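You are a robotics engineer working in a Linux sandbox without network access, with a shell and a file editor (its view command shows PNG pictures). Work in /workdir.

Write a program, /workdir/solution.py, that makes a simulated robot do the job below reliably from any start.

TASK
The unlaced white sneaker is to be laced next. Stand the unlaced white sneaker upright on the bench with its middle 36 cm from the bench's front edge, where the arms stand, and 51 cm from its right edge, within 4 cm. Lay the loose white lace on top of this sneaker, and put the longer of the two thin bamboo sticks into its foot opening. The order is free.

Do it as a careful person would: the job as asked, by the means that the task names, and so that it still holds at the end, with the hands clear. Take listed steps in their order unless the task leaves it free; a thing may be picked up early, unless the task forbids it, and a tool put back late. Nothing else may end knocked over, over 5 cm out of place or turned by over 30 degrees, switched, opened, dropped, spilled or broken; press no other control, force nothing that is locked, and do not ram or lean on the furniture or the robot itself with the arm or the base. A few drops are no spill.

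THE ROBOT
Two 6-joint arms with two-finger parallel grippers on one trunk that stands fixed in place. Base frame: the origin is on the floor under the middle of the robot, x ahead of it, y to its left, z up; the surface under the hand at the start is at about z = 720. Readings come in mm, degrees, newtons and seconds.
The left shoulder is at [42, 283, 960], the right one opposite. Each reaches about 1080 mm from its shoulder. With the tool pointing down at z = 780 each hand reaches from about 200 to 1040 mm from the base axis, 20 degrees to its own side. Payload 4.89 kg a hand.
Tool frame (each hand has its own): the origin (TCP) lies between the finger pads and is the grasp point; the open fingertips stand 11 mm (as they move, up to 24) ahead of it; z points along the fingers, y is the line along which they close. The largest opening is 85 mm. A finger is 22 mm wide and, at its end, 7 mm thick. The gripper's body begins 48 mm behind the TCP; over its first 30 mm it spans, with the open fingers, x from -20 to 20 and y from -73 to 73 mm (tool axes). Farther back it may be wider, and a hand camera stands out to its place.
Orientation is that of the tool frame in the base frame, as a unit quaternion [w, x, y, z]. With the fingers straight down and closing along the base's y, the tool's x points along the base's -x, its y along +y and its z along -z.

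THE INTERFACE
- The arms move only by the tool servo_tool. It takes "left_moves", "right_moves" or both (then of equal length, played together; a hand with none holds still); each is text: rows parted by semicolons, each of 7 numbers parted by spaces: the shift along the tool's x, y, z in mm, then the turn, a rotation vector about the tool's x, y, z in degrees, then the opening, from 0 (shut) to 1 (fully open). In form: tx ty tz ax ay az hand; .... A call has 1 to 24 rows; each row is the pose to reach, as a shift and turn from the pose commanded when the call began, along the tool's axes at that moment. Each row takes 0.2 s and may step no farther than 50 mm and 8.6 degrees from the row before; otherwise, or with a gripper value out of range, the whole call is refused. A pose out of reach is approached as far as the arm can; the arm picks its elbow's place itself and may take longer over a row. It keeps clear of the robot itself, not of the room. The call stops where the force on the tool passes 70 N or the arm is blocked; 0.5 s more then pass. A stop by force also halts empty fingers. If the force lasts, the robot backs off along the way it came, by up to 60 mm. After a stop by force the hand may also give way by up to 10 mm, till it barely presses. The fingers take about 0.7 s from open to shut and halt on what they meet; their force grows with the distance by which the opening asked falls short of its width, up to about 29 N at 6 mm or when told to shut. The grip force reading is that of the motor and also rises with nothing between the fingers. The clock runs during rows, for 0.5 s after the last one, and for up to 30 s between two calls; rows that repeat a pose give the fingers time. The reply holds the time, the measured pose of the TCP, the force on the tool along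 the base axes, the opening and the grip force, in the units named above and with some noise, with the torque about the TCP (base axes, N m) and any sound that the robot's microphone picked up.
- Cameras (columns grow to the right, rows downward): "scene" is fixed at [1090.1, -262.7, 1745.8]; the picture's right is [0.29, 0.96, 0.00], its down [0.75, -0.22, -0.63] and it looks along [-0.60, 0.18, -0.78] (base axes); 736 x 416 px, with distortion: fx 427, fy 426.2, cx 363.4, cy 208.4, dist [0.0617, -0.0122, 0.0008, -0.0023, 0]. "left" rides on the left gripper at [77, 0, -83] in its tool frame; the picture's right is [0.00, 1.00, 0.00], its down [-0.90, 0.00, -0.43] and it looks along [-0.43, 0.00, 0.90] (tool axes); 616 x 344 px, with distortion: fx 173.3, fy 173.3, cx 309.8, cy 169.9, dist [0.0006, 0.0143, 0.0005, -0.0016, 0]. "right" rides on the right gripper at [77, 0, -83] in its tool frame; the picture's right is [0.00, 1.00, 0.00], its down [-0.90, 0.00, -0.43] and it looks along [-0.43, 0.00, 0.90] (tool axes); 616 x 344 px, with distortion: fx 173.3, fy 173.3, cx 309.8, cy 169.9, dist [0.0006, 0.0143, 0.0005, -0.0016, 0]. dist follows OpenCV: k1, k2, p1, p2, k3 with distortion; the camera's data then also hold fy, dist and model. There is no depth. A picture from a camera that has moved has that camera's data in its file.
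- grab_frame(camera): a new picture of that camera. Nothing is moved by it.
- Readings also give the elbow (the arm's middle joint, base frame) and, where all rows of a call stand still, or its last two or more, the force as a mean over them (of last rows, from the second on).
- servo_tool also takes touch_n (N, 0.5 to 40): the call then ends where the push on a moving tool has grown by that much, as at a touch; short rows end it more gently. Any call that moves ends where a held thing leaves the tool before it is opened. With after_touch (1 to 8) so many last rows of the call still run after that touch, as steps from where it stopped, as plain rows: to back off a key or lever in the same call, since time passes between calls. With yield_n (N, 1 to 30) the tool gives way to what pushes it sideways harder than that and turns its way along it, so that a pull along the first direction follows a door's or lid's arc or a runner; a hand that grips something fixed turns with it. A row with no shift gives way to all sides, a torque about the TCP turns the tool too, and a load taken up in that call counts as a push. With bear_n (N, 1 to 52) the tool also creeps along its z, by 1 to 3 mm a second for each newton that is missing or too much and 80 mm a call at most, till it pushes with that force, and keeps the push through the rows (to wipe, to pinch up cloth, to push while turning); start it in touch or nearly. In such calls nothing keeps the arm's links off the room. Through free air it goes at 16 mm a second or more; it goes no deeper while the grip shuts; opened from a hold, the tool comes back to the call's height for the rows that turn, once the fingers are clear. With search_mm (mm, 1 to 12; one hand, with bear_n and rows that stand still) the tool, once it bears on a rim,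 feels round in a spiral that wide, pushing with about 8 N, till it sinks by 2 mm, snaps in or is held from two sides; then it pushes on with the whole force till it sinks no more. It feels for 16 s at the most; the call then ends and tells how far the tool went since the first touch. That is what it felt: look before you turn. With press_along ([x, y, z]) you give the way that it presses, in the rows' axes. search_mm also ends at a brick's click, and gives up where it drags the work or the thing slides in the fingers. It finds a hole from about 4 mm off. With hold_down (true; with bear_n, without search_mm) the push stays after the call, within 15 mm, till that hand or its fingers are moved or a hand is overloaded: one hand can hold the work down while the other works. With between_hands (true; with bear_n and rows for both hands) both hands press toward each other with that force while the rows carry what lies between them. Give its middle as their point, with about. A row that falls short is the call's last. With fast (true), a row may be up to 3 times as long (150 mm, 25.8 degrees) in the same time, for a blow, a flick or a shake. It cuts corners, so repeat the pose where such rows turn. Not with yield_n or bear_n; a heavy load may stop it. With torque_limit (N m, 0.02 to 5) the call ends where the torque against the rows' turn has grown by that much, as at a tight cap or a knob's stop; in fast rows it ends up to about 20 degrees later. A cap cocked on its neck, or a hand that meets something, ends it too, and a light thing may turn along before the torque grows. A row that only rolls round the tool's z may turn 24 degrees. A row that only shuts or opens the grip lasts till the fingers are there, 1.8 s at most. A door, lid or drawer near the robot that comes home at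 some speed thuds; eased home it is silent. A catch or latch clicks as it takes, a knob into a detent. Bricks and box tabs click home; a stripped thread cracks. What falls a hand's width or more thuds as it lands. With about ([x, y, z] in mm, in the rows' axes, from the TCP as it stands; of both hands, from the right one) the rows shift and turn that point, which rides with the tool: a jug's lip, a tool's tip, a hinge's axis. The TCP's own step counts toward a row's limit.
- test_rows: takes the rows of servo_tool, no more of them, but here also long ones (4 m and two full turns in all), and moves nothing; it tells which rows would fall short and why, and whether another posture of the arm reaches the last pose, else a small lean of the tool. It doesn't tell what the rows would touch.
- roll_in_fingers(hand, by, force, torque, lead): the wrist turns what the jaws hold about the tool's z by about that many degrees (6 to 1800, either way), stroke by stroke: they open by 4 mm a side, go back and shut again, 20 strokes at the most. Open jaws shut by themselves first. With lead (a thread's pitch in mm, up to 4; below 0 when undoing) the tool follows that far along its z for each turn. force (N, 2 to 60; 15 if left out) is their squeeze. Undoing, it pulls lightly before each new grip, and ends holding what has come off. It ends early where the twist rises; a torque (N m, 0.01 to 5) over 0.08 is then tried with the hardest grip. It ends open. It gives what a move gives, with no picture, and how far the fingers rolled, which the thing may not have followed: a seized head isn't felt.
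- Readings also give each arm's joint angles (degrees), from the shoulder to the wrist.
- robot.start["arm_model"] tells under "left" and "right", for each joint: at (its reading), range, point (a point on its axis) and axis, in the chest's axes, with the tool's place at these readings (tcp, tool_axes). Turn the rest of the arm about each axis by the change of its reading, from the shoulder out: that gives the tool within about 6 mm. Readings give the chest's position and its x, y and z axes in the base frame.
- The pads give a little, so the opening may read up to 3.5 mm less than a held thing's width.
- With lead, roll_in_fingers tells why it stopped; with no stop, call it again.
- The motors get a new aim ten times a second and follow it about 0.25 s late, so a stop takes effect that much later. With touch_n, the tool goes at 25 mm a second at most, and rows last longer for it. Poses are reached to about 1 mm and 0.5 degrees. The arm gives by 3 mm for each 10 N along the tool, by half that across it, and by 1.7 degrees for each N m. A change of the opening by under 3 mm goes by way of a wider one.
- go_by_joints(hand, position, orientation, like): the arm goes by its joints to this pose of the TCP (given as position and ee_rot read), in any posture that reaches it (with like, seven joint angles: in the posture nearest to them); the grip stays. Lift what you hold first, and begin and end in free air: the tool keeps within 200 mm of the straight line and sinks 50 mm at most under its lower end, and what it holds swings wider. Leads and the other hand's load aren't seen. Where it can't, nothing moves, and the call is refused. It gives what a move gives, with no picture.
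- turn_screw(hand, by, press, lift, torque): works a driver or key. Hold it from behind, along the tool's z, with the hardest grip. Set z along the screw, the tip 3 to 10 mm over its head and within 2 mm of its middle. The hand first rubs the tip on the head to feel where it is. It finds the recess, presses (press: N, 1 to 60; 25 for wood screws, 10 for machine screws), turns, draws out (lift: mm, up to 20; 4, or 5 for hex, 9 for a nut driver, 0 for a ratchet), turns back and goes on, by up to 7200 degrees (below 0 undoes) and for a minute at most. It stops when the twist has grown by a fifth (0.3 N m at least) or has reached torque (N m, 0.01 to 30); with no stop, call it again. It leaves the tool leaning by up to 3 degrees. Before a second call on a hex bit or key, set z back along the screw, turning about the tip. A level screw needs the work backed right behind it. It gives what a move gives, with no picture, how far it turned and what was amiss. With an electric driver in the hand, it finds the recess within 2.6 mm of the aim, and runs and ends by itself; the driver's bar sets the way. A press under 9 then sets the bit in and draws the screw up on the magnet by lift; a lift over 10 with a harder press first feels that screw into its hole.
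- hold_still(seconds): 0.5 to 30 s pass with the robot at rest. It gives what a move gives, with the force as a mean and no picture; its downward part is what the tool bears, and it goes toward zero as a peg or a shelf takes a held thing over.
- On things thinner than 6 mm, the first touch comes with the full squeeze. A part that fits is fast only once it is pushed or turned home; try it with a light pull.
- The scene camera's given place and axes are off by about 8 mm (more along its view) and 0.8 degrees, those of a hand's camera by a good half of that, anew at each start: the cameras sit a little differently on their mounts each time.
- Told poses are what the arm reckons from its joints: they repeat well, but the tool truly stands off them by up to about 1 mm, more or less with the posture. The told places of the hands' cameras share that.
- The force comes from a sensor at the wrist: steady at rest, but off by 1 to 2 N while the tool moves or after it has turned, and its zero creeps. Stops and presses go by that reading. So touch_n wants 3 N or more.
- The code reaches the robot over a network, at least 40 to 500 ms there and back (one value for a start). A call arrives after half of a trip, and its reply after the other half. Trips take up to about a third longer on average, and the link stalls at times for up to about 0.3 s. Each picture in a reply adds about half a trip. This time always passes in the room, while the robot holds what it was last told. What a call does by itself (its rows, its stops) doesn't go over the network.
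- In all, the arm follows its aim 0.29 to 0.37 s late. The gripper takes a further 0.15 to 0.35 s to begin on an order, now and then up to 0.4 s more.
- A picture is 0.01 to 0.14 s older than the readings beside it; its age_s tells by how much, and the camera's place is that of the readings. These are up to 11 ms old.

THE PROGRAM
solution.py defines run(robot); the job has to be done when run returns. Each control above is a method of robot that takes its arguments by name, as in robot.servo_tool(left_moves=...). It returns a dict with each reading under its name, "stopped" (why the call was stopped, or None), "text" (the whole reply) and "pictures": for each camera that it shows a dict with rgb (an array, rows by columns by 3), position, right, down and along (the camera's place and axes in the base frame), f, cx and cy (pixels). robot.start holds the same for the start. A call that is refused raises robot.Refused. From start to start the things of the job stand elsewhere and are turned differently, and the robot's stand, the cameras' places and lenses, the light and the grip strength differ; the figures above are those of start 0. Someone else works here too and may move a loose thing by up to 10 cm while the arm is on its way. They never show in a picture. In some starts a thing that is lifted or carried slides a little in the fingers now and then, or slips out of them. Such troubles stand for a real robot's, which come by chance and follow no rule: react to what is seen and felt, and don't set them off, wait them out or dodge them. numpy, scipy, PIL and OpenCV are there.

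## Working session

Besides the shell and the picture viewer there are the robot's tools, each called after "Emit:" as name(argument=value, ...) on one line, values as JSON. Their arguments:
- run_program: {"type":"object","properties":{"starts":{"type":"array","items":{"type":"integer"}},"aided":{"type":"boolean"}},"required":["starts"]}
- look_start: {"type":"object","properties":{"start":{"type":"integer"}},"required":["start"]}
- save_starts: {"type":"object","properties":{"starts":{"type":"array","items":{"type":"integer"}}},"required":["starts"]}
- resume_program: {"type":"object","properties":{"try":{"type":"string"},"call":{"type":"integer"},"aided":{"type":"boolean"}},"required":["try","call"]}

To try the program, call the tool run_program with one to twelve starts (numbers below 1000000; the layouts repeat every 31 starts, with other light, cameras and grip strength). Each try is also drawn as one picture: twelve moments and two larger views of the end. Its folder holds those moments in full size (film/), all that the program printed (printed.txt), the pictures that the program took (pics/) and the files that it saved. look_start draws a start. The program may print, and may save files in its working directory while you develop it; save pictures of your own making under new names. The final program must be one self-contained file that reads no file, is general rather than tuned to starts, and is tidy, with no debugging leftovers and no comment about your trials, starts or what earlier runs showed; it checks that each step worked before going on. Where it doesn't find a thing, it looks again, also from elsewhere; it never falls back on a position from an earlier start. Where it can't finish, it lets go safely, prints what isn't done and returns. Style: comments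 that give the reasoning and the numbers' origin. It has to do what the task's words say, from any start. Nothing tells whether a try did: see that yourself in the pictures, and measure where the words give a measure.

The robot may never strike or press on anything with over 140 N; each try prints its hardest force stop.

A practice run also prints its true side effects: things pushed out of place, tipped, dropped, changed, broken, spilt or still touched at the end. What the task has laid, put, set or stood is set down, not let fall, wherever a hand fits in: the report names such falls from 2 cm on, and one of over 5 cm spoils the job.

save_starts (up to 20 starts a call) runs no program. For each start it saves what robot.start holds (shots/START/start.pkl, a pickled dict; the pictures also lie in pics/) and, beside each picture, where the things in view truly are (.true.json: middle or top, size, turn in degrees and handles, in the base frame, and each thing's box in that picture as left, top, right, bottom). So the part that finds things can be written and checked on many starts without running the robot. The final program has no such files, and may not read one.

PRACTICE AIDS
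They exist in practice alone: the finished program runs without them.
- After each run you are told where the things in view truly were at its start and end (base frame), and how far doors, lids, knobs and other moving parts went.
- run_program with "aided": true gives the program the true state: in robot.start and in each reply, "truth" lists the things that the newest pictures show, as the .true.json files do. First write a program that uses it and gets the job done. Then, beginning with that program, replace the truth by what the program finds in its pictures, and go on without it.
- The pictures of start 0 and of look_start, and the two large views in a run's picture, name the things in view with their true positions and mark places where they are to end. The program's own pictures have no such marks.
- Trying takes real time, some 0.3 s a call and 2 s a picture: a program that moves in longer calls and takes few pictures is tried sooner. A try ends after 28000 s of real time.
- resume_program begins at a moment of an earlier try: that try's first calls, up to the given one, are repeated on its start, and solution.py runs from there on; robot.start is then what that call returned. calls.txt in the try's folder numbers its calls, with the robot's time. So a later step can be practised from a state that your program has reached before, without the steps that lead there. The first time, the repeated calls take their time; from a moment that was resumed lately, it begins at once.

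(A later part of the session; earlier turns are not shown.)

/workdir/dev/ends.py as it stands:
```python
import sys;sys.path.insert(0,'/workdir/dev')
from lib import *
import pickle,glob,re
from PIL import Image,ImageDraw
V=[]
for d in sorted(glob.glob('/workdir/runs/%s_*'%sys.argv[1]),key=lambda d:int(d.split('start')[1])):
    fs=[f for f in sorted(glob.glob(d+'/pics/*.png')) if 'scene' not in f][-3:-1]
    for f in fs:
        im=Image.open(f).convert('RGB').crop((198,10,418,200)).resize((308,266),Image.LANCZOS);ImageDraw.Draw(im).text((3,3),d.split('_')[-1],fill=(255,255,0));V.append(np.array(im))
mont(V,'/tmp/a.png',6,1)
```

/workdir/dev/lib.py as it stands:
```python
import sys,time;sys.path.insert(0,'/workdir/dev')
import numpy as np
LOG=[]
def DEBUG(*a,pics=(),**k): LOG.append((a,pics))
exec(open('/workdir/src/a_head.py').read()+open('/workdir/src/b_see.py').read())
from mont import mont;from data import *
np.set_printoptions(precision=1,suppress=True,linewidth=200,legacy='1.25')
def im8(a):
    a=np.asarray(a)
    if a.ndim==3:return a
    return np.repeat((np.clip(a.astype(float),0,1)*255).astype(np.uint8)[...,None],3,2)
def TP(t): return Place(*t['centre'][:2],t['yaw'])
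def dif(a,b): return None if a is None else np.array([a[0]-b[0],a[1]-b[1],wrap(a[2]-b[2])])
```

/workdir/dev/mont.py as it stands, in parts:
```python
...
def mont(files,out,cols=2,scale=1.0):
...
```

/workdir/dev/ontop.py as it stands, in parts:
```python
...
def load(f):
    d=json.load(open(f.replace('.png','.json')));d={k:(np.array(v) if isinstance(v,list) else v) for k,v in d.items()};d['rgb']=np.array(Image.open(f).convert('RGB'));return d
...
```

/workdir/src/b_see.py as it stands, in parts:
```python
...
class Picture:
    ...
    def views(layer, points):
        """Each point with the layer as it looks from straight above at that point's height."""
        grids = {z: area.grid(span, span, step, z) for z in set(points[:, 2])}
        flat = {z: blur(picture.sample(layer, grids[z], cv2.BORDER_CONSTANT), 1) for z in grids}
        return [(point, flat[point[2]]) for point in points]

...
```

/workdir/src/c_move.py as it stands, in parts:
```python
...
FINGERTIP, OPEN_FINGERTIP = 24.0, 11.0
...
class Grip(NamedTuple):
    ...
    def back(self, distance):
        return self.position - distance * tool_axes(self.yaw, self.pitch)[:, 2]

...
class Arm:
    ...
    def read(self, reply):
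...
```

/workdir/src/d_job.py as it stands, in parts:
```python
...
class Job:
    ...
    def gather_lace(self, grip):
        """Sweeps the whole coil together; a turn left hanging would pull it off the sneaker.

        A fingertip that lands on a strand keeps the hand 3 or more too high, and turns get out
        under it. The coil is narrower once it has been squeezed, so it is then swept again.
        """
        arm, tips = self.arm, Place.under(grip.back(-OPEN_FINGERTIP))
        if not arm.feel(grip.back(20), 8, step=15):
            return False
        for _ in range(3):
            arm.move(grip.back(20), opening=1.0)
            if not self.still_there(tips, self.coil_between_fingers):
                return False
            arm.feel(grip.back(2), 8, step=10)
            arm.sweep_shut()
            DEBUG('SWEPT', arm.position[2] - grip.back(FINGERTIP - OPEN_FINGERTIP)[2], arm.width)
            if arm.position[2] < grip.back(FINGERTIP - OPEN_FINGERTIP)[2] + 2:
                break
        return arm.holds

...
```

```bash
cd /workdir && for d in runs/048_*; do echo "${d#runs/} $(grep -E '^(SWEPT|COIL|BARE)' $d/log.txt | tr '\n' ' ') $(grep -E '^ON' $d/log.txt | cut -c4- | tr '\n' ' ') $(grep ^GRIP $d/log.txt | tail -1 | awk '{print $(NF-1),$NF}')"; done; python3 dev/ends.py 048; for s in 2005 2006; do echo; grep -E "^STATE|left the tool|GRIP| w[2-5]\.[0-9] " runs/048_start$s/log.txt | cut -c1-130; done
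```

```text
048_start2000 BARE [0.028] COIL 1.534 SWEPT 1.200 9.7  0.013 0.015 0.013 0.165  -30.0 0.0
048_start2001 BARE [0.023] COIL 1.708 SWEPT 0.0 12.4  0.021 0.025 0.020 0.017 0.175  -30.0 0.0
048_start2002 BARE [0.013] COIL 1.325 SWEPT 0.0 13.3  0.013 0.019 0.018 0.261  -30.0 0.0
048_start2003 BARE [0.016] COIL 3.085 SWEPT 1.200 9.6  0.015 0.013 0.184  -30.0 0.0
048_start2004 BARE [0.020] COIL 1.322 SWEPT 0.399 11.9  0.020 0.019 0.153 0.283  -30.0 0.0
048_start2005 BARE [0.015] COIL 1.848 SWEPT 1.270 7.2  0.015 0.018 0.017 0.017 0.017 0.019 0.180  -40.0 15.0
048_start2006 BARE [0.024] COIL 0.954 SWEPT 1.700 10.3  0.013 0.017 0.018 0.019 0.016 0.148  -30.0 0.0
048_start2007 BARE [0.026] COIL 1.791 SWEPT 0.399 13.1  0.015 0.015 0.216  -30.0 0.0
048_start2008 BARE [0.010] COIL 1.594 SWEPT 2.100 10.4 COIL 5.447 SWEPT 0.799 9.2  0.019 0.014 0.172  -30.0 0.0
048_start2009 BARE [0.012] COIL 1.074 SWEPT 0.299 10.9  0.016 0.019 0.015 0.141  -30.0 0.0
048_start2012 BARE [0.012] COIL 0.708 SWEPT 1.700 10.4  0.015 0.017 0.126  -30.0 0.0
048_start2018 BARE [0.010] COIL 1.703 SWEPT 0.170 8.4  0.021 0.021 0.185  -30.0 15.0

STATE Place(x=337.812, y=136.980, yaw=-86.860) ["the sneaker isn't at its place", "the stick isn't in the foot opening", "the lace
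  l t52.3 [310.1  33.4 823.6] y-87 p-0 w66.8 F[ 1.7  0.  -0.3] stopped in row 9 (left hand): the held thing left the tool; the com
STATE Place(x=319.599, y=-3.109, yaw=-86.446) ["the sneaker isn't at its place", "the stick isn't in the foot opening", "the lace 
STATE Place(x=479.936, y=-162.130, yaw=91.611) ["the stick isn't in the foot opening", "the lace isn't on the sneaker"]
GRIP -0.417 33.792 [495.1  23.7 744. ] 65.300 0.0
GRIP -0.420 33.293 [494.8  23.4 744. ] 65.102 0.0
  r t136.2 [494.8  23.6 743.6] y65 p0 w3.6 F[ 0.2  0.7 -0.1] 
  r t139.4 [494.4  22.8 910.2] y65 p0 w3.6 F[ 0.   0.3 -1.1] 
  r t142.4 [ 358.2 -103.2  926.3] y92 p0 w0.0 F[-0.1  0.2  0. ] stopped in row 10 (right hand): the held thing left the tool; the 
STATE Place(x=479.971, y=-161.762, yaw=91.253) ["the stick isn't in the foot opening", "the lace isn't on the sneaker"]
GRIP -0.061 16.780 [376.2 -85.4 744. ] 86.486 0.0
GRIP -0.064 17.153 [375.8 -85.8 744. ] 86.284 0.0
  r t170.7 [375.6 -85.9 743.6] y87 p0 w3.6 F[ 0.5 -0.2  0.8] 
  r t173.9 [375.9 -86.1 909.6] y87 p0 w3.6 F[ 0.  -0.2  0. ] 
  r t175.8 [ 358.9 -102.5  927.5] y91 p-0 w0.0 F[-0.2  0.3 -0.3] stopped in row 4 (right hand): the held thing left the tool; the 
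STATE Place(x=480.001, y=-161.607, yaw=91.351) ["the stick isn't in the foot opening", "the lace isn't on the sneaker"]
GRIP -0.005 26.649 [364.1 -97.  744. ] 89.675 0.0
GRIP -0.010 26.917 [363.9 -96.7 744. ] 89.392 0.0
  r t205.1 [364.1 -97.1 743.8] y90 p0 w3.6 F[-0.8  0.3  0.4] 
  r t207.1 [363.8 -96.7 823.3] y90 p-0 w0.0 F[-0.9  0.1  0.5] stopped in row 8 (right hand): the held thing left the tool; the com
STATE Place(x=479.978, y=-161.434, yaw=91.421) ["the stick isn't in the foot opening", "the lace isn't on the sneaker"]
GRIP -0.007 27.605 [363.  -97.2 744. ] 89.591 0.0
GRIP -0.011 27.824 [362.7 -97.7 744. ] 89.332 0.0
  r t237.0 [363.  -98.  743.7] y90 p0 w3.6 F[-0.3  0.5  0.3] 
  r t240.3 [361.6 -98.  909.7] y90 p0 w3.6 F[ 0.3 -0.1 -0.2] 
  r t241.6 [ 358.6 -102.9  927. ] y91 p-0 w3.6 F[ 0.1 -0.3 -0. ] 
  r t245.2 [ 364.9 -353.4  949.6] y91 p40 w3.6 F[ 0.5  2.4 -1.4] 
  r t247.3 [ 484.6 -352.6  947.5] y91 p40 w3.6 F[ 1.1  2.5 -1. ] 
  r t252.8 [ 482.  -266.7  862.1] y91 p40 w3.6 F[-0.1 -0.3 -0.4] 
  r t254.1 [ 482.9 -259.4  854. ] y91 p40 w3.6 F[ 0.  -0.9 -0.2] 
STATE Place(x=480.057, y=-161.667, yaw=91.278) ["the lace isn't on the sneaker"]
GRIP 17.730 97.681 [ 298.9 -307.7  733.5] -30.0 15.0
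GRIP 17.768 92.246 [ 299.1 -305.7  733.5] -40.0 15.0
STATE Place(x=479.854, y=-162.574, yaw=91.510) []

STATE Place(x=259.754, y=64.381, yaw=91.592) ["the sneaker isn't at its place", "the stick isn't in the foot opening", "the lace i
STATE Place(x=541.906, y=-121.356, yaw=90.839) ["the stick isn't in the foot opening", "the lace isn't on the sneaker"]
GRIP -0.417 36.913 [547.6  73.6 744. ] 65.325 0.0
GRIP -0.424 37.940 [547.4  74.9 744. ] 64.911 0.0
  r t82.7 [547.4  75.1 744.4] y65 p0 w3.5 F[-0.1  0.1  0.6] 
  r t84.7 [547.4  74.5 816.5] y65 p0 w0.0 F[-0.5  0.3  0.2] stopped in row 7 (right hand): the held thing left the tool; the comma
STATE Place(x=541.567, y=-120.747, yaw=90.960) ["the stick isn't in the foot opening", "the lace isn't on the sneaker"]
GRIP -0.417 36.070 [547.8  73.1 744. ] 65.292 0.0
GRIP -0.424 37.843 [547.7  75.1 744. ] 64.894 0.0
  r t115.7 [547.8  74.9 744.5] y65 p-0 w3.5 F[-0.5  0.   0.1] 
  r t118.0 [548.6  75.5 826.7] y65 p0 w0.0 F[-0.4  0.6 -0.8] stopped in row 8 (right hand): the held thing left the tool; the comm
STATE Place(x=541.664, y=-120.501, yaw=90.903) ["the stick isn't in the foot opening", "the lace isn't on the sneaker"]
GRIP -0.422 35.574 [548.   72.9 744. ] 65.002 0.0
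GRIP -0.428 37.407 [547.8  75.  744. ] 64.653 0.0
  r t149.1 [547.4  75.2 744.5] y65 p-0 w3.5 F[-0.2  0.2  0.1] 
  r t151.4 [547.7  75.9 840.5] y65 p-0 w0.0 F[-0.3  0.2 -0.1] stopped in row 9 (right hand): the held thing left the tool; the com
STATE Place(x=541.570, y=-120.543, yaw=90.833) ["the stick isn't in the foot opening", "the lace isn't on the sneaker"]
GRIP -0.422 33.298 [547.3  70.7 744. ] 65.038 0.0
GRIP -0.426 33.622 [546.6  71.4 744. ] 64.785 0.0
  r t182.0 [546.3  71.3 744.4] y65 p-0 w3.5 F[ 0.1 -0.3  0.2] 
  r t185.3 [546.5  71.3 910.1] y65 p-0 w3.5 F[ 0.6 -0.7 -1.1] 
  r t188.1 [420.7 -60.1 926. ] y91 p0 w3.5 F[ 0.9 -1.3  1.3] 
  r t191.9 [ 423.7 -311.8  948.2] y91 p40 w3.5 F[1.9 0.3 0.5] 
  r t194.0 [ 544.  -311.5  948. ] y91 p40 w3.5 F[ 2.1 -0.5  1.2] 
  r t199.6 [ 543.4 -225.9  861.8] y91 p40 w3.5 F[-0.1 -0.3  0.2] 
  r t201.1 [ 543.  -218.   854.1] y91 p40 w3.5 F[0.2 0.1 0.6] stopped in row 3 (right hand): the force on the tool changed by as m
  r t202.3 [ 543.1 -218.2  854.2] y91 p40 w3.5 F[-0.2  0.   0. ] 
STATE Place(x=541.716, y=-120.520, yaw=90.769) ["the lace isn't on the sneaker"]
GRIP 16.395 116.464 [ 349.9 -256.8  731. ] -30.0 0.0
GRIP 15.911 116.174 [ 350.1 -255.6  731. ] -30.0 0.0
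STATE Place(x=541.990, y=-121.006, yaw=90.919) []
```

View /tmp/a.png

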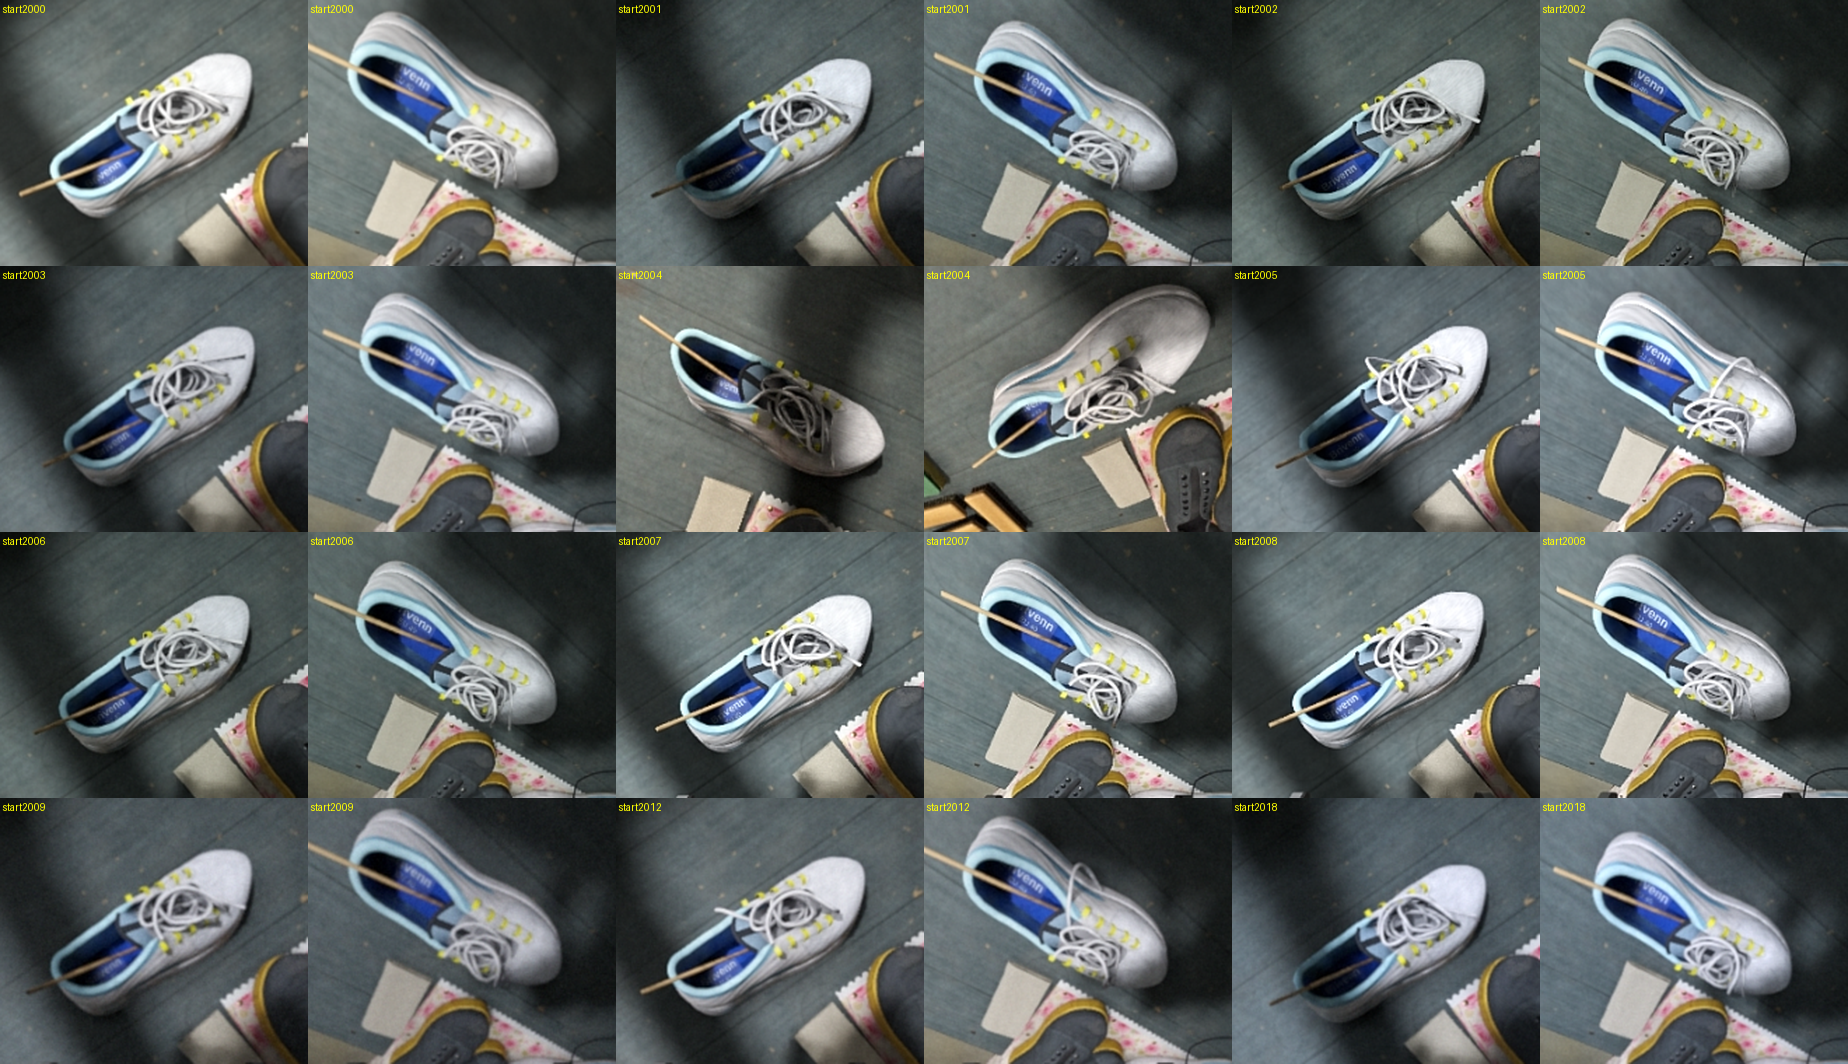

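```bash
cd /workdir && grep -B12 -A3 SWEPT runs/048_start2012/log.txt | cut -c1-170; grep -B7 -A1 SWEPT runs/048_start2005/log.txt | cut -c1-170;  grep -B6 -A1 SWEPT runs/048_start2006/log.txt | cut -c1-170; grep -B8 -A3 "^ON 0.153" runs/048_start2004/log.txt | cut -c1-150
cat > dev/gath2.py <<'E'
import sys;sys.path.insert(0,'/workdir/dev')
from lib import *
from PIL import Image,ImageDraw
V=[]
for d in sorted(sum((glob.glob('/workdir/runs/%s*'%r) for r in sys.argv[1:]),[])):
    L=open(d+'/log.txt').read().split('\n');P=pickle.load(open(d+'/views.pkl','rb'))
    i=max(i for i,l in enumerate(L) if l.startswith('SWEPT'));k=int([l for l in L[:i] if 'PIC' in l][-1].split()[1])
    for j in (k,k+1,k+2):
        im=Image.fromarray(np.asarray(P[j][0]['rgb'],np.uint8)).crop((218,90,398,270)).resize((250,250),Image.LANCZOS).point(lambda v:255*(v/255)**.6);ImageDraw.Draw(im).text((3,3),'%s %s'%(d.split('/')[-1],L[i]),fill=(255,255,0));V.append(np.array(im))
mont(V,'/tmp/a.png',6,1)
E
python3 dev/gath2.py 048_start2012 048_start2005 048_start2006 048_start2008 048_start2018 048_start2001
```

```text
  PIC 20
lace 0.425 3312.0
GRIP 15.796 107.436 [ 299.4 -205.3  731. ] -30.0 0.0
  r t144.7 [ 299.5 -205.5  850.7] y-30 p0 w85.2 F[ 0.7 -2.6  2.2] 
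  r t149.6 [ 300.  -205.1  751.5] y-30 p0 w85.2 F[ 0.4 -0.4  0.6] 
  r t150.6 [ 299.1 -205.6  750.5] y-30 p0 w85.2 F[0.6 0.  0.8] 
  PIC 21
lace 0.248 2144.0
COIL 0.708
  r t152.4 [ 299.1 -205.3  733.6] y-30 p0 w85.2 F[-0.3  0.6 -0.5] 
  r t153.8 [ 299.9 -205.1  730.9] y-30 p0 w85.2 F[-0.3  0.2  0.7] 
  r t167.9 [ 299.5 -204.8  745.7] y-30 p0 w10.4 F[-0.5  0.2  4.5] 
SWEPT 1.700 10.4
  r t171.2 [ 299.1 -205.5  909.2] y-30 p-0 w10.0 F[ 0.1  0.3 -0.5] 
  r t173.9 [ 364.2 -138.   927.6] y-90 p0 w8.4 F[ 0.7 -2.2  0.6] 
  PIC 22
  r t283.1 [ 302.8 -309.6  752.4] y-40 p15 w84.8 F[ 0.   0.3 -0.6] 
  PIC 40
lace 0.279 2152.0
COIL 1.848
  r t284.8 [ 300.2 -305.7  735.7] y-40 p15 w84.8 F[-0.2 -0.6 -0.1] 
  r t286.3 [ 299.5 -305.8  733.4] y-40 p15 w85.2 F[ 0.6 -0.4  1.4] 
  r t296.3 [ 302.2 -307.5  747.3] y-40 p15 w7.2 F[-0.9 -0.8  5.3] 
SWEPT 1.270 7.2
  r t299.6 [ 302.1 -307.5  909.2] y-40 p15 w7.2 F[-0.4  0.  -0.5] 
  PIC 34
lace 0.296 2556.0
COIL 0.954
  r t233.7 [ 350.7 -255.5  733.4] y-30 p0 w85.1 F[ 0.1  0.3 -0.4] 
  r t235.2 [ 350.4 -255.7  730.8] y-30 p0 w85.1 F[0.3 0.3 0.9] 
  r t255.2 [ 350.2 -255.8  745.7] y-30 p-0 w10.3 F[-0.2  0.3  4.1] 
SWEPT 1.700 10.3
  r t258.5 [ 349.9 -255.8  909.2] y-30 p-0 w10.3 F[ 0.3  0.7 -0.7] 
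cand Place(x=583.768, y=-65.349, yaw=90.100) 0.607
loops 9
MEASURE [Place(x=584.422, y=-65.125, yaw=89.720), Place(x=584.339, y=-64.492, yaw=90.689)]
cand Place(x=584.339, y=-64.492, yaw=90.689) 0.613
loops 9
IN [-143.   -31.9] [2.1 1.6] 32.0 0.297
IN [-161.4  -32.7] [37.5  8. ] 0.0 0.366
IN [-164.   -28.7] [-31.9  -4.6] 0.0 0.336
ON 0.153
lace 0.068 228.0
lace 0.077 352.0
  r t220.4 [697.9 -21.4 950.4] y25 p23 w85.3 F[-1.  -4.8 -0.5] 
```

View /tmp/a.png

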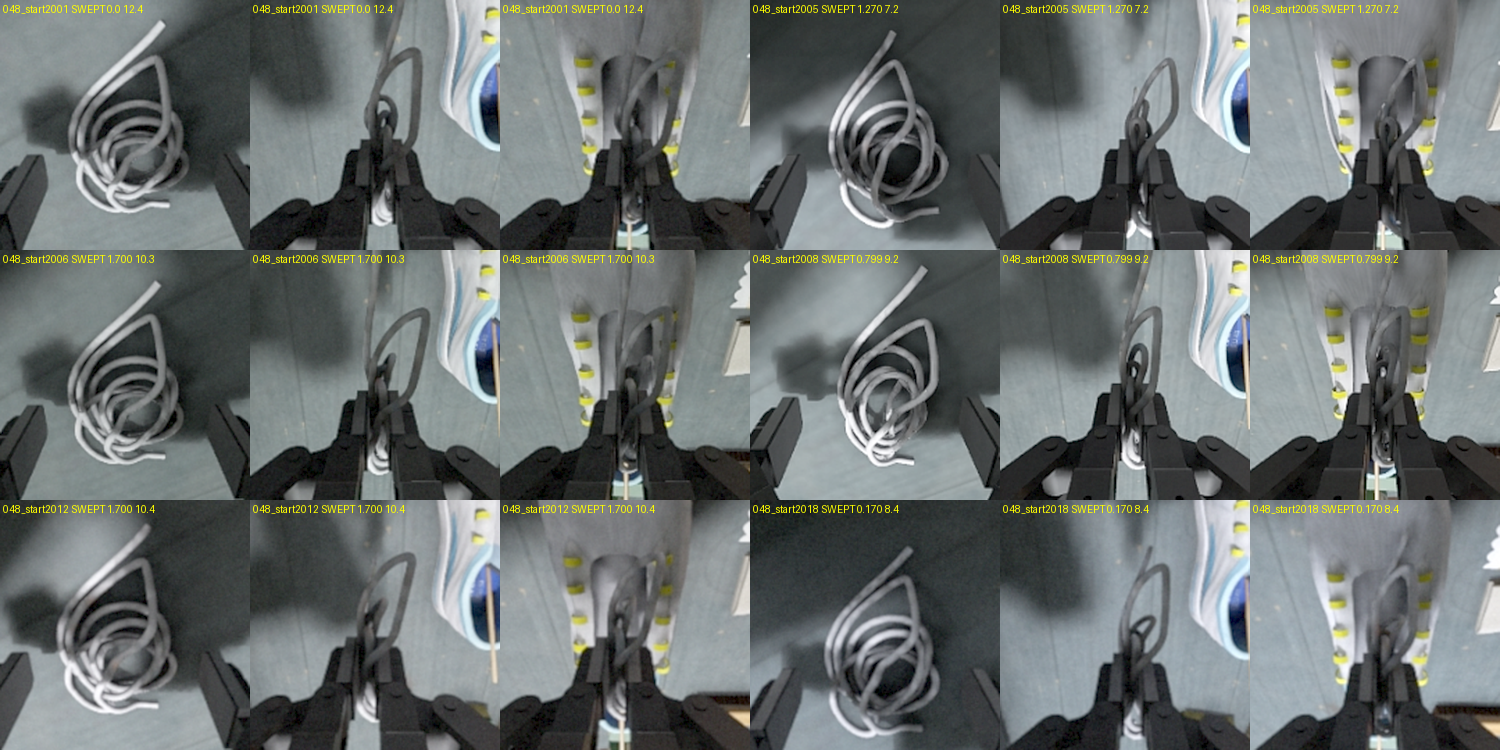

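```bash
cd /workdir && python3 - <<'E'
p='src/d_job.py';s=open(p).read()
s=s.replace('''        A fingertip that lands on a strand keeps the hand 3 or more too high, and turns get out
        under it. The coil is narrower once it has been squeezed, so it is then swept again.
''','''        A strand (4 thick) that keeps the shut fingertips 1 or more off the bench is half out of
        their hold. The coil is narrower once it has been squeezed, so it is then swept again.
''').replace("grip.back(FINGERTIP - OPEN_FINGERTIP)[2] + 2:","grip.back(FINGERTIP - OPEN_FINGERTIP)[2] + 1:")
open(p,'w').write(s)
E
python3 dev/build.py dev
```

```text
1231 lines
```

Emit:
run_program(starts=[2010,2011,2013,2014,2015,2016,2017,2019,2020,2021,2036,2043])

```text
start 2010: the program ran to its end; ended at 230 s after 124 calls; force stops 0; side effects: none; picture: runs/049_start2010/film.png
truly, at the start (base frame, mm): unlaced white sneaker middle [273.0, 140.0, 773.0], turned -87.0 degrees; workbench top [535.0, -20.0, 720.0], turned -90.0 degrees; white lace middle [351.0, -257.0, 727.0]; bamboo lacing stick middle [570.0, 125.0, 722.0], turned 65.0 degrees; striped lace middle [679.0, 297.0, 750.0]; white sneaker middle [691.0, 245.0, 773.0], turned -54.0 degrees; shoe cleaner spray trigger middle [509.0, -531.0, 900.0], turned to -0.0 degrees (shut 0.0, open 20.0); beige skate shoe middle [950.0, 425.0, 867.0], turned 19.0 degrees; orange-heeled running shoe middle [991.0, 338.0, 849.0], turned 11.0 degrees; blue palm brush middle [849.0, 232.0, 735.0], turned -65.0 degrees; cream polishing rag middle [722.0, -133.0, 726.0], its own corners [[643.0, -107.0, 723.0], [645.0, -108.0, 729.0], [794.0, -97.0, 729.0], [792.0, -94.0, 723.0]], 55% lying open; sponge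 middle [550.0, -450.0, 736.0]; brown dusting brush middle [705.0, -385.0, 737.0], turned -2.0 degrees; beige skate shoe middle [930.0, 457.0, 777.0], turned 13.0 degrees; orange-heeled running shoe middle [955.0, 372.0, 771.0], turned 7.0 degrees; black lace middle [881.0, 161.0, 742.0]
truly, at the end (base frame, mm): unlaced white sneaker middle [535.0, -122.0, 773.0], turned 90.0 degrees; workbench top [535.0, -20.0, 720.0], turned -90.0 degrees; white lace middle [570.0, -91.0, 779.0]; bamboo lacing stick middle [535.0, -195.0, 792.0], turned 90.0 degrees; cream polishing rag middle [722.0, -133.0, 726.0], its own corners [[643.0, -107.0, 723.0], [645.0, -108.0, 729.0], [794.0, -97.0, 729.0], [792.0, -94.0, 723.0]], 55% lying open; black canvas shoe middle [757.0, -32.0, 764.0], turned 169.0 degrees; shoe cleaner spray trigger middle [509.0, -531.0, 900.0], turned to -0.0 degrees (shut 0.0, open 20.0)
truly, parts that move: shoe cleaner spray trigger turns from 0 (shut) to 20 (open) degrees: -0 at the start, -0 to -0 on the way, -0 at the end
Moving the sneaker.
Moving the sneaker.
Putting the stick in.
Laying the lace.
Done: the sneaker stands at its place, with the stick in it and the lace on top.
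rounds 5

start 2011: the program ran to its end; ended at 203 s after 116 calls; force stops 0; side effects: none; picture: runs/049_start2011/film.png
truly, at the start (base frame, mm): unlaced white sneaker middle [401.0, 46.0, 773.0], turned 131.0 degrees; workbench top [585.0, -20.0, 720.0], turned -90.0 degrees; white lace middle [401.0, -257.0, 727.0]; bamboo lacing stick middle [620.0, 125.0, 722.0], turned 65.0 degrees; striped lace middle [729.0, 297.0, 750.0]; white sneaker middle [741.0, 245.0, 773.0], turned -54.0 degrees; shoe cleaner spray trigger middle [559.0, -531.0, 900.0], turned to -0.0 degrees (shut 0.0, open 20.0); sponge middle [600.0, -450.0, 736.0]; shoe cleaner spray middle [570.0, -560.0, 832.0], turned -70.0 degrees; brown dusting brush middle [755.0, -385.0, 737.0], turned -2.0 degrees; blue palm brush middle [899.0, 232.0, 735.0], turned -65.0 degrees; black canvas shoe middle [868.0, 60.0, 764.0], turned -6.0 degrees
truly, at the end (base frame, mm): unlaced white sneaker middle [580.0, -120.0, 773.0], turned 89.0 degrees; workbench top [585.0, -20.0, 720.0], turned -90.0 degrees; white lace middle [588.0, -95.0, 805.0]; bamboo lacing stick middle [582.0, -196.0, 793.0], turned 89.0 degrees; cream polishing rag middle [772.0, -133.0, 726.0], its own corners [[693.0, -107.0, 723.0], [695.0, -108.0, 729.0], [844.0, -97.0, 729.0], [842.0, -94.0, 723.0]], 55% lying open; black canvas shoe middle [807.0, -32.0, 764.0], turned 169.0 degrees; shoe cleaner spray trigger middle [559.0, -531.0, 900.0], turned to -0.0 degrees (shut 0.0, open 20.0)
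truly, parts that move: shoe cleaner spray trigger turns from 0 (shut) to 20 (open) degrees: -0 at the start, -0 to -0 on the way, -0 at the end
Moving the sneaker.
Moving the sneaker.
Putting the stick in.
Laying the lace.
Done: the sneaker stands at its place, with the stick in it and the lace on top.
rounds 5

start 2013: the program ran to its end; ended at 194 s after 97 calls; force stops 0; side effects: none; picture: runs/049_start2013/film.png
truly, at the start (base frame, mm): unlaced white sneaker middle [339.0, 32.0, 773.0], turned 2.0 degrees; workbench top [585.0, -20.0, 720.0], turned -90.0 degrees; white lace middle [401.0, -257.0, 727.0]; bamboo lacing stick middle [620.0, 125.0, 722.0], turned 65.0 degrees; shoe cleaner spray trigger middle [559.0, -531.0, 900.0], turned to -0.0 degrees (shut 0.0, open 20.0); sponge middle [600.0, -450.0, 736.0]; shoe cleaner spray middle [570.0, -560.0, 832.0], turned -70.0 degrees; striped lace middle [729.0, 297.0, 750.0]; white sneaker middle [741.0, 245.0, 773.0], turned -54.0 degrees
truly, at the end (base frame, mm): unlaced white sneaker middle [586.0, -121.0, 773.0], turned 90.0 degrees; workbench top [585.0, -20.0, 720.0], turned -90.0 degrees; white lace middle [592.0, -98.0, 805.0]; bamboo lacing stick middle [587.0, -192.0, 792.0], turned 90.0 degrees; cream polishing rag middle [772.0, -133.0, 726.0], its own corners [[693.0, -107.0, 723.0], [695.0, -108.0, 729.0], [844.0, -97.0, 729.0], [842.0, -94.0, 723.0]], 55% lying open; black canvas shoe middle [807.0, -32.0, 764.0], turned 169.0 degrees; shoe cleaner spray trigger middle [559.0, -531.0, 900.0], turned to -0.0 degrees (shut 0.0, open 20.0)
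truly, parts that move: shoe cleaner spray trigger turns from 0 (shut) to 20 (open) degrees: -0 at the start, -0 to -0 on the way, -0 at the end
Moving the sneaker.
Putting the stick in.
Laying the lace.
Done: the sneaker stands at its place, with the stick in it and the lace on top.
rounds 4

start 2014: the program ran to its end; ended at 255 s after 104 calls; force stops 0; side effects: none; picture: runs/049_start2014/film.png
truly, at the start (base frame, mm): unlaced white sneaker middle [292.0, 29.0, 773.0], turned 51.0 degrees; workbench top [535.0, -70.0, 720.0], turned -90.0 degrees; white lace middle [351.0, -307.0, 727.0]; bamboo lacing stick middle [570.0, 75.0, 722.0], turned 65.0 degrees; striped lace middle [679.0, 247.0, 750.0]; white sneaker middle [691.0, 195.0, 773.0], turned -54.0 degrees; shoe cleaner spray trigger middle [509.0, -581.0, 900.0], turned to -0.0 degrees (shut 0.0, open 20.0); sponge middle [550.0, -500.0, 736.0]; brown dusting brush middle [705.0, -435.0, 737.0], turned -2.0 degrees; shoe cleaner spray middle [520.0, -610.0, 832.0], turned -70.0 degrees; blue palm brush middle [849.0, 182.0, 735.0], turned -65.0 degrees; cream polishing rag middle [722.0, -183.0, 726.0], its own corners [[643.0, -157.0, 723.0], [645.0, -158.0, 729.0], [794.0, -147.0, 729.0], [792.0, -144.0, 723.0]], 55% lying open; black canvas shoe middle [818.0, 10.0, 764.0], turned -6.0 degrees; pale buffing brush middle [645.0, -560.0, 737.0], turned -95.0 degrees; black lace middle [881.0, 111.0, 742.0]
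truly, at the end (base frame, mm): unlaced white sneaker middle [535.0, -168.0, 773.0], turned 89.0 degrees; workbench top [535.0, -70.0, 720.0], turned -90.0 degrees; white lace middle [539.0, -141.0, 802.0]; bamboo lacing stick middle [536.0, -242.0, 793.0], turned 90.0 degrees; cream polishing rag middle [722.0, -183.0, 726.0], its own corners [[643.0, -157.0, 723.0], [645.0, -158.0, 729.0], [794.0, -147.0, 729.0], [792.0, -144.0, 723.0]], 55% lying open; black canvas shoe middle [757.0, -82.0, 764.0], turned 169.0 degrees; shoe cleaner spray trigger middle [509.0, -581.0, 900.0], turned to -0.0 degrees (shut 0.0, open 20.0)
truly, parts that move: shoe cleaner spray trigger turns from 0 (shut) to 20 (open) degrees: -0 at the start, -0 to -0 on the way, -0 at the end
Moving the sneaker.
Putting the stick in.
Laying the lace.
Done: the sneaker stands at its place, with the stick in it and the lace on top.
rounds 4

start 2015: the program ran to its end; ended at 181 s after 98 calls; force stops 0; side effects: none; picture: runs/049_start2015/film.png
truly, at the start (base frame, mm): unlaced white sneaker middle [317.0, 56.0, 773.0], turned -42.0 degrees; workbench top [535.0, -20.0, 720.0], turned -90.0 degrees; white lace middle [351.0, -257.0, 727.0]; bamboo lacing stick middle [570.0, 125.0, 722.0], turned 65.0 degrees; striped lace middle [679.0, 297.0, 750.0]; white sneaker middle [691.0, 245.0, 773.0], turned -54.0 degrees; shoe cleaner spray trigger middle [509.0, -531.0, 900.0], turned to -0.0 degrees (shut 0.0, open 20.0); beige skate shoe middle [950.0, 425.0, 867.0], turned 19.0 degrees; blue palm brush middle [849.0, 232.0, 735.0], turned -65.0 degrees; orange-heeled running shoe middle [991.0, 338.0, 849.0], turned 11.0 degrees; black lace middle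 [881.0, 161.0, 742.0]; black lace middle [887.0, 176.0, 730.0]; short bamboo stick middle [907.0, 230.0, 722.0], turned 84.0 degrees; black canvas shoe middle [818.0, 60.0, 764.0], turned -6.0 degrees; sponge middle [550.0, -450.0, 736.0]; beige skate shoe middle [930.0, 457.0, 777.0], turned 13.0 degrees
truly, at the end (base frame, mm): unlaced white sneaker middle [528.0, -125.0, 773.0], turned 89.0 degrees; workbench top [535.0, -20.0, 720.0], turned -90.0 degrees; white lace middle [532.0, -100.0, 802.0]; bamboo lacing stick middle [528.0, -196.0, 791.0], turned 90.0 degrees; cream polishing rag middle [722.0, -133.0, 726.0], its own corners [[643.0, -107.0, 723.0], [645.0, -108.0, 729.0], [794.0, -97.0, 729.0], [792.0, -94.0, 723.0]], 55% lying open; black canvas shoe middle [757.0, -32.0, 764.0], turned 169.0 degrees; shoe cleaner spray trigger middle [509.0, -531.0, 900.0], turned to -0.0 degrees (shut 0.0, open 20.0)
truly, parts that move: shoe cleaner spray trigger turns from 0 (shut) to 20 (open) degrees: -0 at the start, -0 to -0 on the way, -0 at the end
Moving the sneaker.
Putting the stick in.
Laying the lace.
Done: the sneaker stands at its place, with the stick in it and the lace on top.
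rounds 4

start 2016: the program ran to its end; ended at 340 s after 153 calls; force stops 0; side effects: none; picture: runs/049_start2016/film.png
truly, at the start (base frame, mm): unlaced white sneaker middle [288.0, 253.0, 773.0], turned 47.0 degrees; workbench top [485.0, 30.0, 720.0], turned -90.0 degrees; white lace middle [301.0, -207.0, 727.0]; bamboo lacing stick middle [520.0, 175.0, 722.0], turned 65.0 degrees; black canvas shoe middle [707.0, 18.0, 764.0], turned 169.0 degrees; striped lace middle [629.0, 347.0, 750.0]; cream polishing rag middle [672.0, -83.0, 726.0], its own corners [[593.0, -57.0, 723.0], [595.0, -58.0, 729.0], [744.0, -47.0, 729.0], [742.0, -44.0, 723.0]], 55% lying open; white sneaker middle [641.0, 295.0, 773.0], turned -54.0 degrees
truly, at the end (base frame, mm): unlaced white sneaker middle [476.0, -58.0, 773.0], turned 91.0 degrees; workbench top [485.0, 30.0, 720.0], turned -90.0 degrees; white lace middle [479.0, -31.0, 802.0]; bamboo lacing stick middle [478.0, -134.0, 794.0], turned 90.0 degrees; cream polishing rag middle [672.0, -83.0, 726.0], its own corners [[593.0, -57.0, 723.0], [595.0, -58.0, 729.0], [744.0, -47.0, 729.0], [742.0, -44.0, 723.0]], 55% lying open; black canvas shoe middle [707.0, 18.0, 764.0], turned 169.0 degrees
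truly, parts that move: shoe cleaner spray trigger turns from 0 (shut) to 20 (open) degrees: -0 at the start, -0 to -0 on the way, -0 at the end
Moving the sneaker.
It slipped out of the fingers.
Moving the sneaker.
It slipped out of the fingers.
Moving the sneaker.
Putting the stick in.
Laying the lace.
Done: the sneaker stands at its place, with the stick in it and the lace on top.
rounds 6

start 2017: the program ran to its end; ended at 240 s after 109 calls; force stops 1, the hardest at 70 N; side effects: none; picture: runs/049_start2017/film.png
truly, at the start (base frame, mm): unlaced white sneaker middle [329.0, 18.0, 773.0], turned -43.0 degrees; workbench top [535.0, -20.0, 720.0], turned -90.0 degrees; white lace middle [351.0, -257.0, 727.0]; bamboo lacing stick middle [570.0, 125.0, 722.0], turned 65.0 degrees; shoe cleaner spray trigger middle [510.0, -531.0, 900.0], turned to -0.0 degrees (shut 0.0, open 20.0); shoe cleaner spray middle [520.0, -560.0, 832.0], turned -70.0 degrees; sponge middle [550.0, -450.0, 736.0]; white sneaker middle [691.0, 245.0, 773.0], turned -54.0 degrees; brown dusting brush middle [705.0, -385.0, 737.0], turned -2.0 degrees; striped lace middle [679.0, 297.0, 750.0]; pale buffing brush middle [645.0, -510.0, 737.0], turned -95.0 degrees
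truly, at the end (base frame, mm): unlaced white sneaker middle [528.0, -113.0, 773.0], turned 89.0 degrees; workbench top [535.0, -20.0, 720.0], turned -90.0 degrees; white lace middle [534.0, -86.0, 802.0]; bamboo lacing stick middle [529.0, -184.0, 791.0], turned 89.0 degrees; cream polishing rag middle [722.0, -133.0, 726.0], its own corners [[643.0, -107.0, 723.0], [645.0, -108.0, 729.0], [794.0, -96.0, 729.0], [792.0, -94.0, 723.0]], 55% lying open; black canvas shoe middle [757.0, -31.0, 764.0], turned 169.0 degrees; shoe cleaner spray trigger middle [510.0, -531.0, 900.0], turned to -0.0 degrees (shut 0.0, open 20.0)
truly, parts that move: shoe cleaner spray trigger turns from 0 (shut) to 20 (open) degrees: -0 at the start, -0 to -0 on the way, -0 at the end
Moving the sneaker.
Putting the stick in.
Laying the lace.
Done: the sneaker stands at its place, with the stick in it and the lace on top.
rounds 4

start 2019: the program ran to its end; ended at 248 s after 112 calls; force stops 0; side effects: none; picture: runs/049_start2019/film.png
truly, at the start (base frame, mm): unlaced white sneaker middle [458.0, 27.0, 773.0], turned 93.0 degrees; workbench top [585.0, -20.0, 720.0], turned -90.0 degrees; white lace middle [401.0, -257.0, 727.0]; bamboo lacing stick middle [620.0, 125.0, 722.0], turned 65.0 degrees; shoe cleaner spray trigger middle [560.0, -531.0, 900.0], turned to -0.0 degrees (shut 0.0, open 20.0); white sneaker middle [741.0, 245.0, 773.0], turned -54.0 degrees; striped lace middle [729.0, 297.0, 750.0]; shoe cleaner spray middle [570.0, -560.0, 832.0], turned -70.0 degrees; sponge middle [600.0, -450.0, 736.0]
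truly, at the end (base frame, mm): unlaced white sneaker middle [583.0, -117.0, 773.0], turned 89.0 degrees; workbench top [585.0, -20.0, 720.0], turned -90.0 degrees; white lace middle [589.0, -92.0, 804.0]; bamboo lacing stick middle [583.0, -183.0, 789.0], turned 90.0 degrees; cream polishing rag middle [772.0, -133.0, 726.0], its own corners [[693.0, -107.0, 723.0], [695.0, -108.0, 729.0], [844.0, -96.0, 729.0], [842.0, -94.0, 723.0]], 55% lying open; black canvas shoe middle [807.0, -31.0, 764.0], turned 169.0 degrees; shoe cleaner spray trigger middle [560.0, -531.0, 900.0], turned to -0.0 degrees (shut 0.0, open 20.0)
truly, parts that move: shoe cleaner spray trigger turns from 0 (shut) to 20 (open) degrees: -0 at the start, -0 to -0 on the way, -0 at the end
Moving the sneaker.
Putting the stick in.
Laying the lace.
Done: the sneaker stands at its place, with the stick in it and the lace on top.
rounds 4

start 2020: the program ran to its end; ended at 227 s after 136 calls; force stops 1, the hardest at 70 N; side effects: none; picture: runs/049_start2020/film.png
truly, at the start (base frame, mm): unlaced white sneaker middle [335.0, 14.0, 773.0], turned -87.0 degrees; workbench top [485.0, -20.0, 720.0], turned -90.0 degrees; white lace middle [301.0, -257.0, 727.0]; bamboo lacing stick middle [520.0, 125.0, 722.0], turned 65.0 degrees; shoe cleaner spray trigger middle [459.0, -531.0, 900.0], turned to -0.0 degrees (shut 0.0, open 20.0); white sneaker middle [641.0, 245.0, 773.0], turned -54.0 degrees; brown dusting brush middle [655.0, -385.0, 737.0], turned -2.0 degrees; striped lace middle [629.0, 297.0, 750.0]; sponge middle [500.0, -450.0, 736.0]; cream polishing rag middle [672.0, -133.0, 726.0], its own corners [[593.0, -107.0, 723.0], [595.0, -108.0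, 729.0], [744.0, -97.0, 729.0], [742.0, -94.0, 723.0]], 55% lying open; shoe cleaner spray middle [470.0, -560.0, 832.0], turned -70.0 degrees; black canvas shoe middle [768.0, 60.0, 764.0], turned -6.0 degrees; blue palm brush middle [799.0, 232.0, 735.0], turned -65.0 degrees; pale buffing brush middle [595.0, -510.0, 737.0], turned -95.0 degrees; black lace middle [831.0, 161.0, 742.0]; black canvas shoe middle [707.0, -32.0, 764.0], turned 169.0 degrees
truly, at the end (base frame, mm): unlaced white sneaker middle [481.0, -117.0, 773.0], turned 89.0 degrees; workbench top [485.0, -20.0, 720.0], turned -90.0 degrees; white lace middle [486.0, -93.0, 804.0]; bamboo lacing stick middle [481.0, -187.0, 791.0], turned 89.0 degrees; cream polishing rag middle [672.0, -133.0, 726.0], its own corners [[593.0, -107.0, 723.0], [595.0, -108.0, 729.0], [744.0, -97.0, 729.0], [742.0, -94.0, 723.0]], 55% lying open; black canvas shoe middle [707.0, -32.0, 764.0], turned 169.0 degrees; shoe cleaner spray trigger middle [459.0, -531.0, 900.0], turned to -0.0 degrees (shut 0.0, open 20.0)
truly, parts that move: shoe cleaner spray trigger turns from 0 (shut) to 20 (open) degrees: -0 at the start, -0 to -0 on the way, -0 at the end
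Moving the sneaker.
Moving the sneaker.
Putting the stick in.
It slipped out of the fingers.
Putting the stick in.
Laying the lace.
Done: the sneaker stands at its place, with the stick in it and the lace on top.
rounds 6

start 2021: the program ran to its end; ended at 233 s after 135 calls; force stops 0; side effects: none; picture: runs/049_start2021/film.png
truly, at the start (base frame, mm): unlaced white sneaker middle [427.0, 23.0, 773.0], turned 90.0 degrees; workbench top [485.0, -20.0, 720.0], turned -90.0 degrees; white lace middle [301.0, -257.0, 727.0]; bamboo lacing stick middle [520.0, 125.0, 722.0], turned 65.0 degrees; shoe cleaner spray trigger middle [459.0, -531.0, 900.0], turned to -0.0 degrees (shut 0.0, open 20.0); white sneaker middle [641.0, 245.0, 773.0], turned -54.0 degrees; striped lace middle [629.0, 297.0, 750.0]; shoe cleaner spray middle [470.0, -560.0, 832.0], turned -70.0 degrees; black canvas shoe middle [768.0, 60.0, 764.0], turned -6.0 degrees; black canvas shoe middle [707.0, -32.0, 764.0], turned 169.0 degrees; sponge middle [500.0, -450.0, 736.0]; brown dusting brush middle [655.0, -385.0, 737.0], turned -2.0 degrees; blue palm brush middle [799.0, 232.0, 735.0], turned -65.0 degrees; black lace middle [831.0, 161.0, 742.0]; pale buffing brush middle [595.0, -510.0, 737.0], turned -95.0 degrees
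truly, at the end (base frame, mm): unlaced white sneaker middle [491.0, -120.0, 773.0], turned 91.0 degrees; workbench top [485.0, -20.0, 720.0], turned -90.0 degrees; white lace middle [496.0, -96.0, 804.0]; bamboo lacing stick middle [494.0, -193.0, 792.0], turned 92.0 degrees; cream polishing rag middle [672.0, -133.0, 726.0], its own corners [[593.0, -107.0, 723.0], [595.0, -108.0, 729.0], [744.0, -97.0, 729.0], [742.0, -94.0, 723.0]], 55% lying open; black canvas shoe middle [707.0, -32.0, 764.0], turned 169.0 degrees; shoe cleaner spray trigger middle [459.0, -531.0, 900.0], turned to -0.0 degrees (shut 0.0, open 20.0)
truly, parts that move: shoe cleaner spray trigger turns from 0 (shut) to 20 (open) degrees: -0 at the start, -0 to -0 on the way, -0 at the end
Moving the sneaker.
Moving the sneaker.
Putting the stick in.
It slipped out of the fingers.
Putting the stick in.
Laying the lace.
Done: the sneaker stands at its place, with the stick in it and the lace on top.
rounds 6

start 2036: the program ran to its end; ended at 252 s after 113 calls; force stops 0; side effects: none; picture: runs/049_start2036/film.png
truly, at the start (base frame, mm): unlaced white sneaker middle [340.0, 136.0, 773.0], turned -87.0 degrees; workbench top [485.0, -70.0, 720.0], turned -90.0 degrees; white lace middle [301.0, -307.0, 727.0]; bamboo lacing stick middle [520.0, 75.0, 722.0], turned 65.0 degrees; striped lace middle [629.0, 247.0, 750.0]; white sneaker middle [641.0, 195.0, 773.0], turned -54.0 degrees; beige skate shoe middle [900.0, 375.0, 867.0], turned 19.0 degrees; blue palm brush middle [799.0, 182.0, 735.0], turned -65.0 degrees; orange-heeled running shoe middle [941.0, 288.0, 849.0], turned 11.0 degrees; black lace middle [831.0, 111.0, 742.0]; black lace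 middle [837.0, 126.0, 730.0]; short bamboo stick middle [857.0, 180.0, 722.0], turned 84.0 degrees; beige skate shoe middle [880.0, 407.0, 777.0], turned 13.0 degrees; orange-heeled running shoe middle [905.0, 322.0, 771.0], turned 7.0 degrees; black canvas shoe middle [768.0, 10.0, 764.0], turned -6.0 degrees; shoe cleaner spray trigger middle [459.0, -581.0, 900.0], turned to -0.0 degrees (shut 0.0, open 20.0)
truly, at the end (base frame, mm): unlaced white sneaker middle [479.0, -168.0, 773.0], turned 90.0 degrees; workbench top [485.0, -70.0, 720.0], turned -90.0 degrees; white lace middle [483.0, -145.0, 806.0]; bamboo lacing stick middle [481.0, -241.0, 792.0], turned 91.0 degrees; cream polishing rag middle [672.0, -183.0, 726.0], its own corners [[593.0, -157.0, 723.0], [595.0, -158.0, 729.0], [744.0, -147.0, 729.0], [742.0, -144.0, 723.0]], 55% lying open; black canvas shoe middle [707.0, -82.0, 764.0], turned 169.0 degrees; shoe cleaner spray trigger middle [459.0, -581.0, 900.0], turned to -0.0 degrees (shut 0.0, open 20.0)
truly, parts that move: shoe cleaner spray trigger turns from 0 (shut) to 20 (open) degrees: -0 at the start, -0 to -0 on the way, -0 at the end
Moving the sneaker.
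Putting the stick in.
Laying the lace.
Done: the sneaker stands at its place, with the stick in it and the lace on top.
rounds 4

start 2043: the program ran to its end; ended at 341 s after 183 calls; force stops 0; side effects: none; picture: runs/049_start2043/film.png
truly, at the start (base frame, mm): unlaced white sneaker middle [337.0, 218.0, 773.0], turned 1.0 degrees; workbench top [485.0, 30.0, 720.0], turned -90.0 degrees; white lace middle [301.0, -207.0, 727.0]; bamboo lacing stick middle [520.0, 175.0, 722.0], turned 65.0 degrees; striped lace middle [629.0, 347.0, 750.0]; white sneaker middle [641.0, 295.0, 773.0], turned -54.0 degrees; beige skate shoe middle [900.0, 475.0, 867.0], turned 19.0 degrees; cream polishing rag middle [672.0, -83.0, 726.0], its own corners [[593.0, -57.0, 723.0], [595.0, -58.0, 729.0], [744.0, -46.0, 729.0], [742.0, -44.0, 723.0]], 55% lying open; shoe cleaner spray trigger middle [460.0, -481.0, 900.0], turned to -0.0 degrees (shut 0.0, open 20.0); beige skate shoe middle [880.0, 507.0, 777.0], turned 13.0 degrees; black canvas shoe middle [707.0, 19.0, 764.0], turned 169.0 degrees
truly, at the end (base frame, mm): unlaced white sneaker middle [484.0, -69.0, 773.0], turned 90.0 degrees; workbench top [485.0, 30.0, 720.0], turned -90.0 degrees; white lace middle [492.0, -47.0, 804.0]; bamboo lacing stick middle [484.0, -144.0, 793.0], turned 90.0 degrees; cream polishing rag middle [672.0, -83.0, 726.0], its own corners [[593.0, -57.0, 723.0], [595.0, -58.0, 729.0], [744.0, -46.0, 729.0], [742.0, -44.0, 723.0]], 55% lying open; black canvas shoe middle [707.0, 19.0, 764.0], turned 169.0 degrees; shoe cleaner spray trigger middle [460.0, -481.0, 900.0], turned to -0.0 degrees (shut 0.0, open 20.0)
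truly, parts that move: shoe cleaner spray trigger turns from 0 (shut) to 20 (open) degrees: -0 at the start, -0 to -0 on the way, -0 at the end
Moving the sneaker.
It slipped out of the fingers.
Moving the sneaker.
Moving the sneaker.
Moving the sneaker.
Putting the stick in.
It slipped out of the fingers.
Putting the stick in.
Laying the lace.
Done: the sneaker stands at its place, with the stick in it and the lace on top.
rounds 8
```

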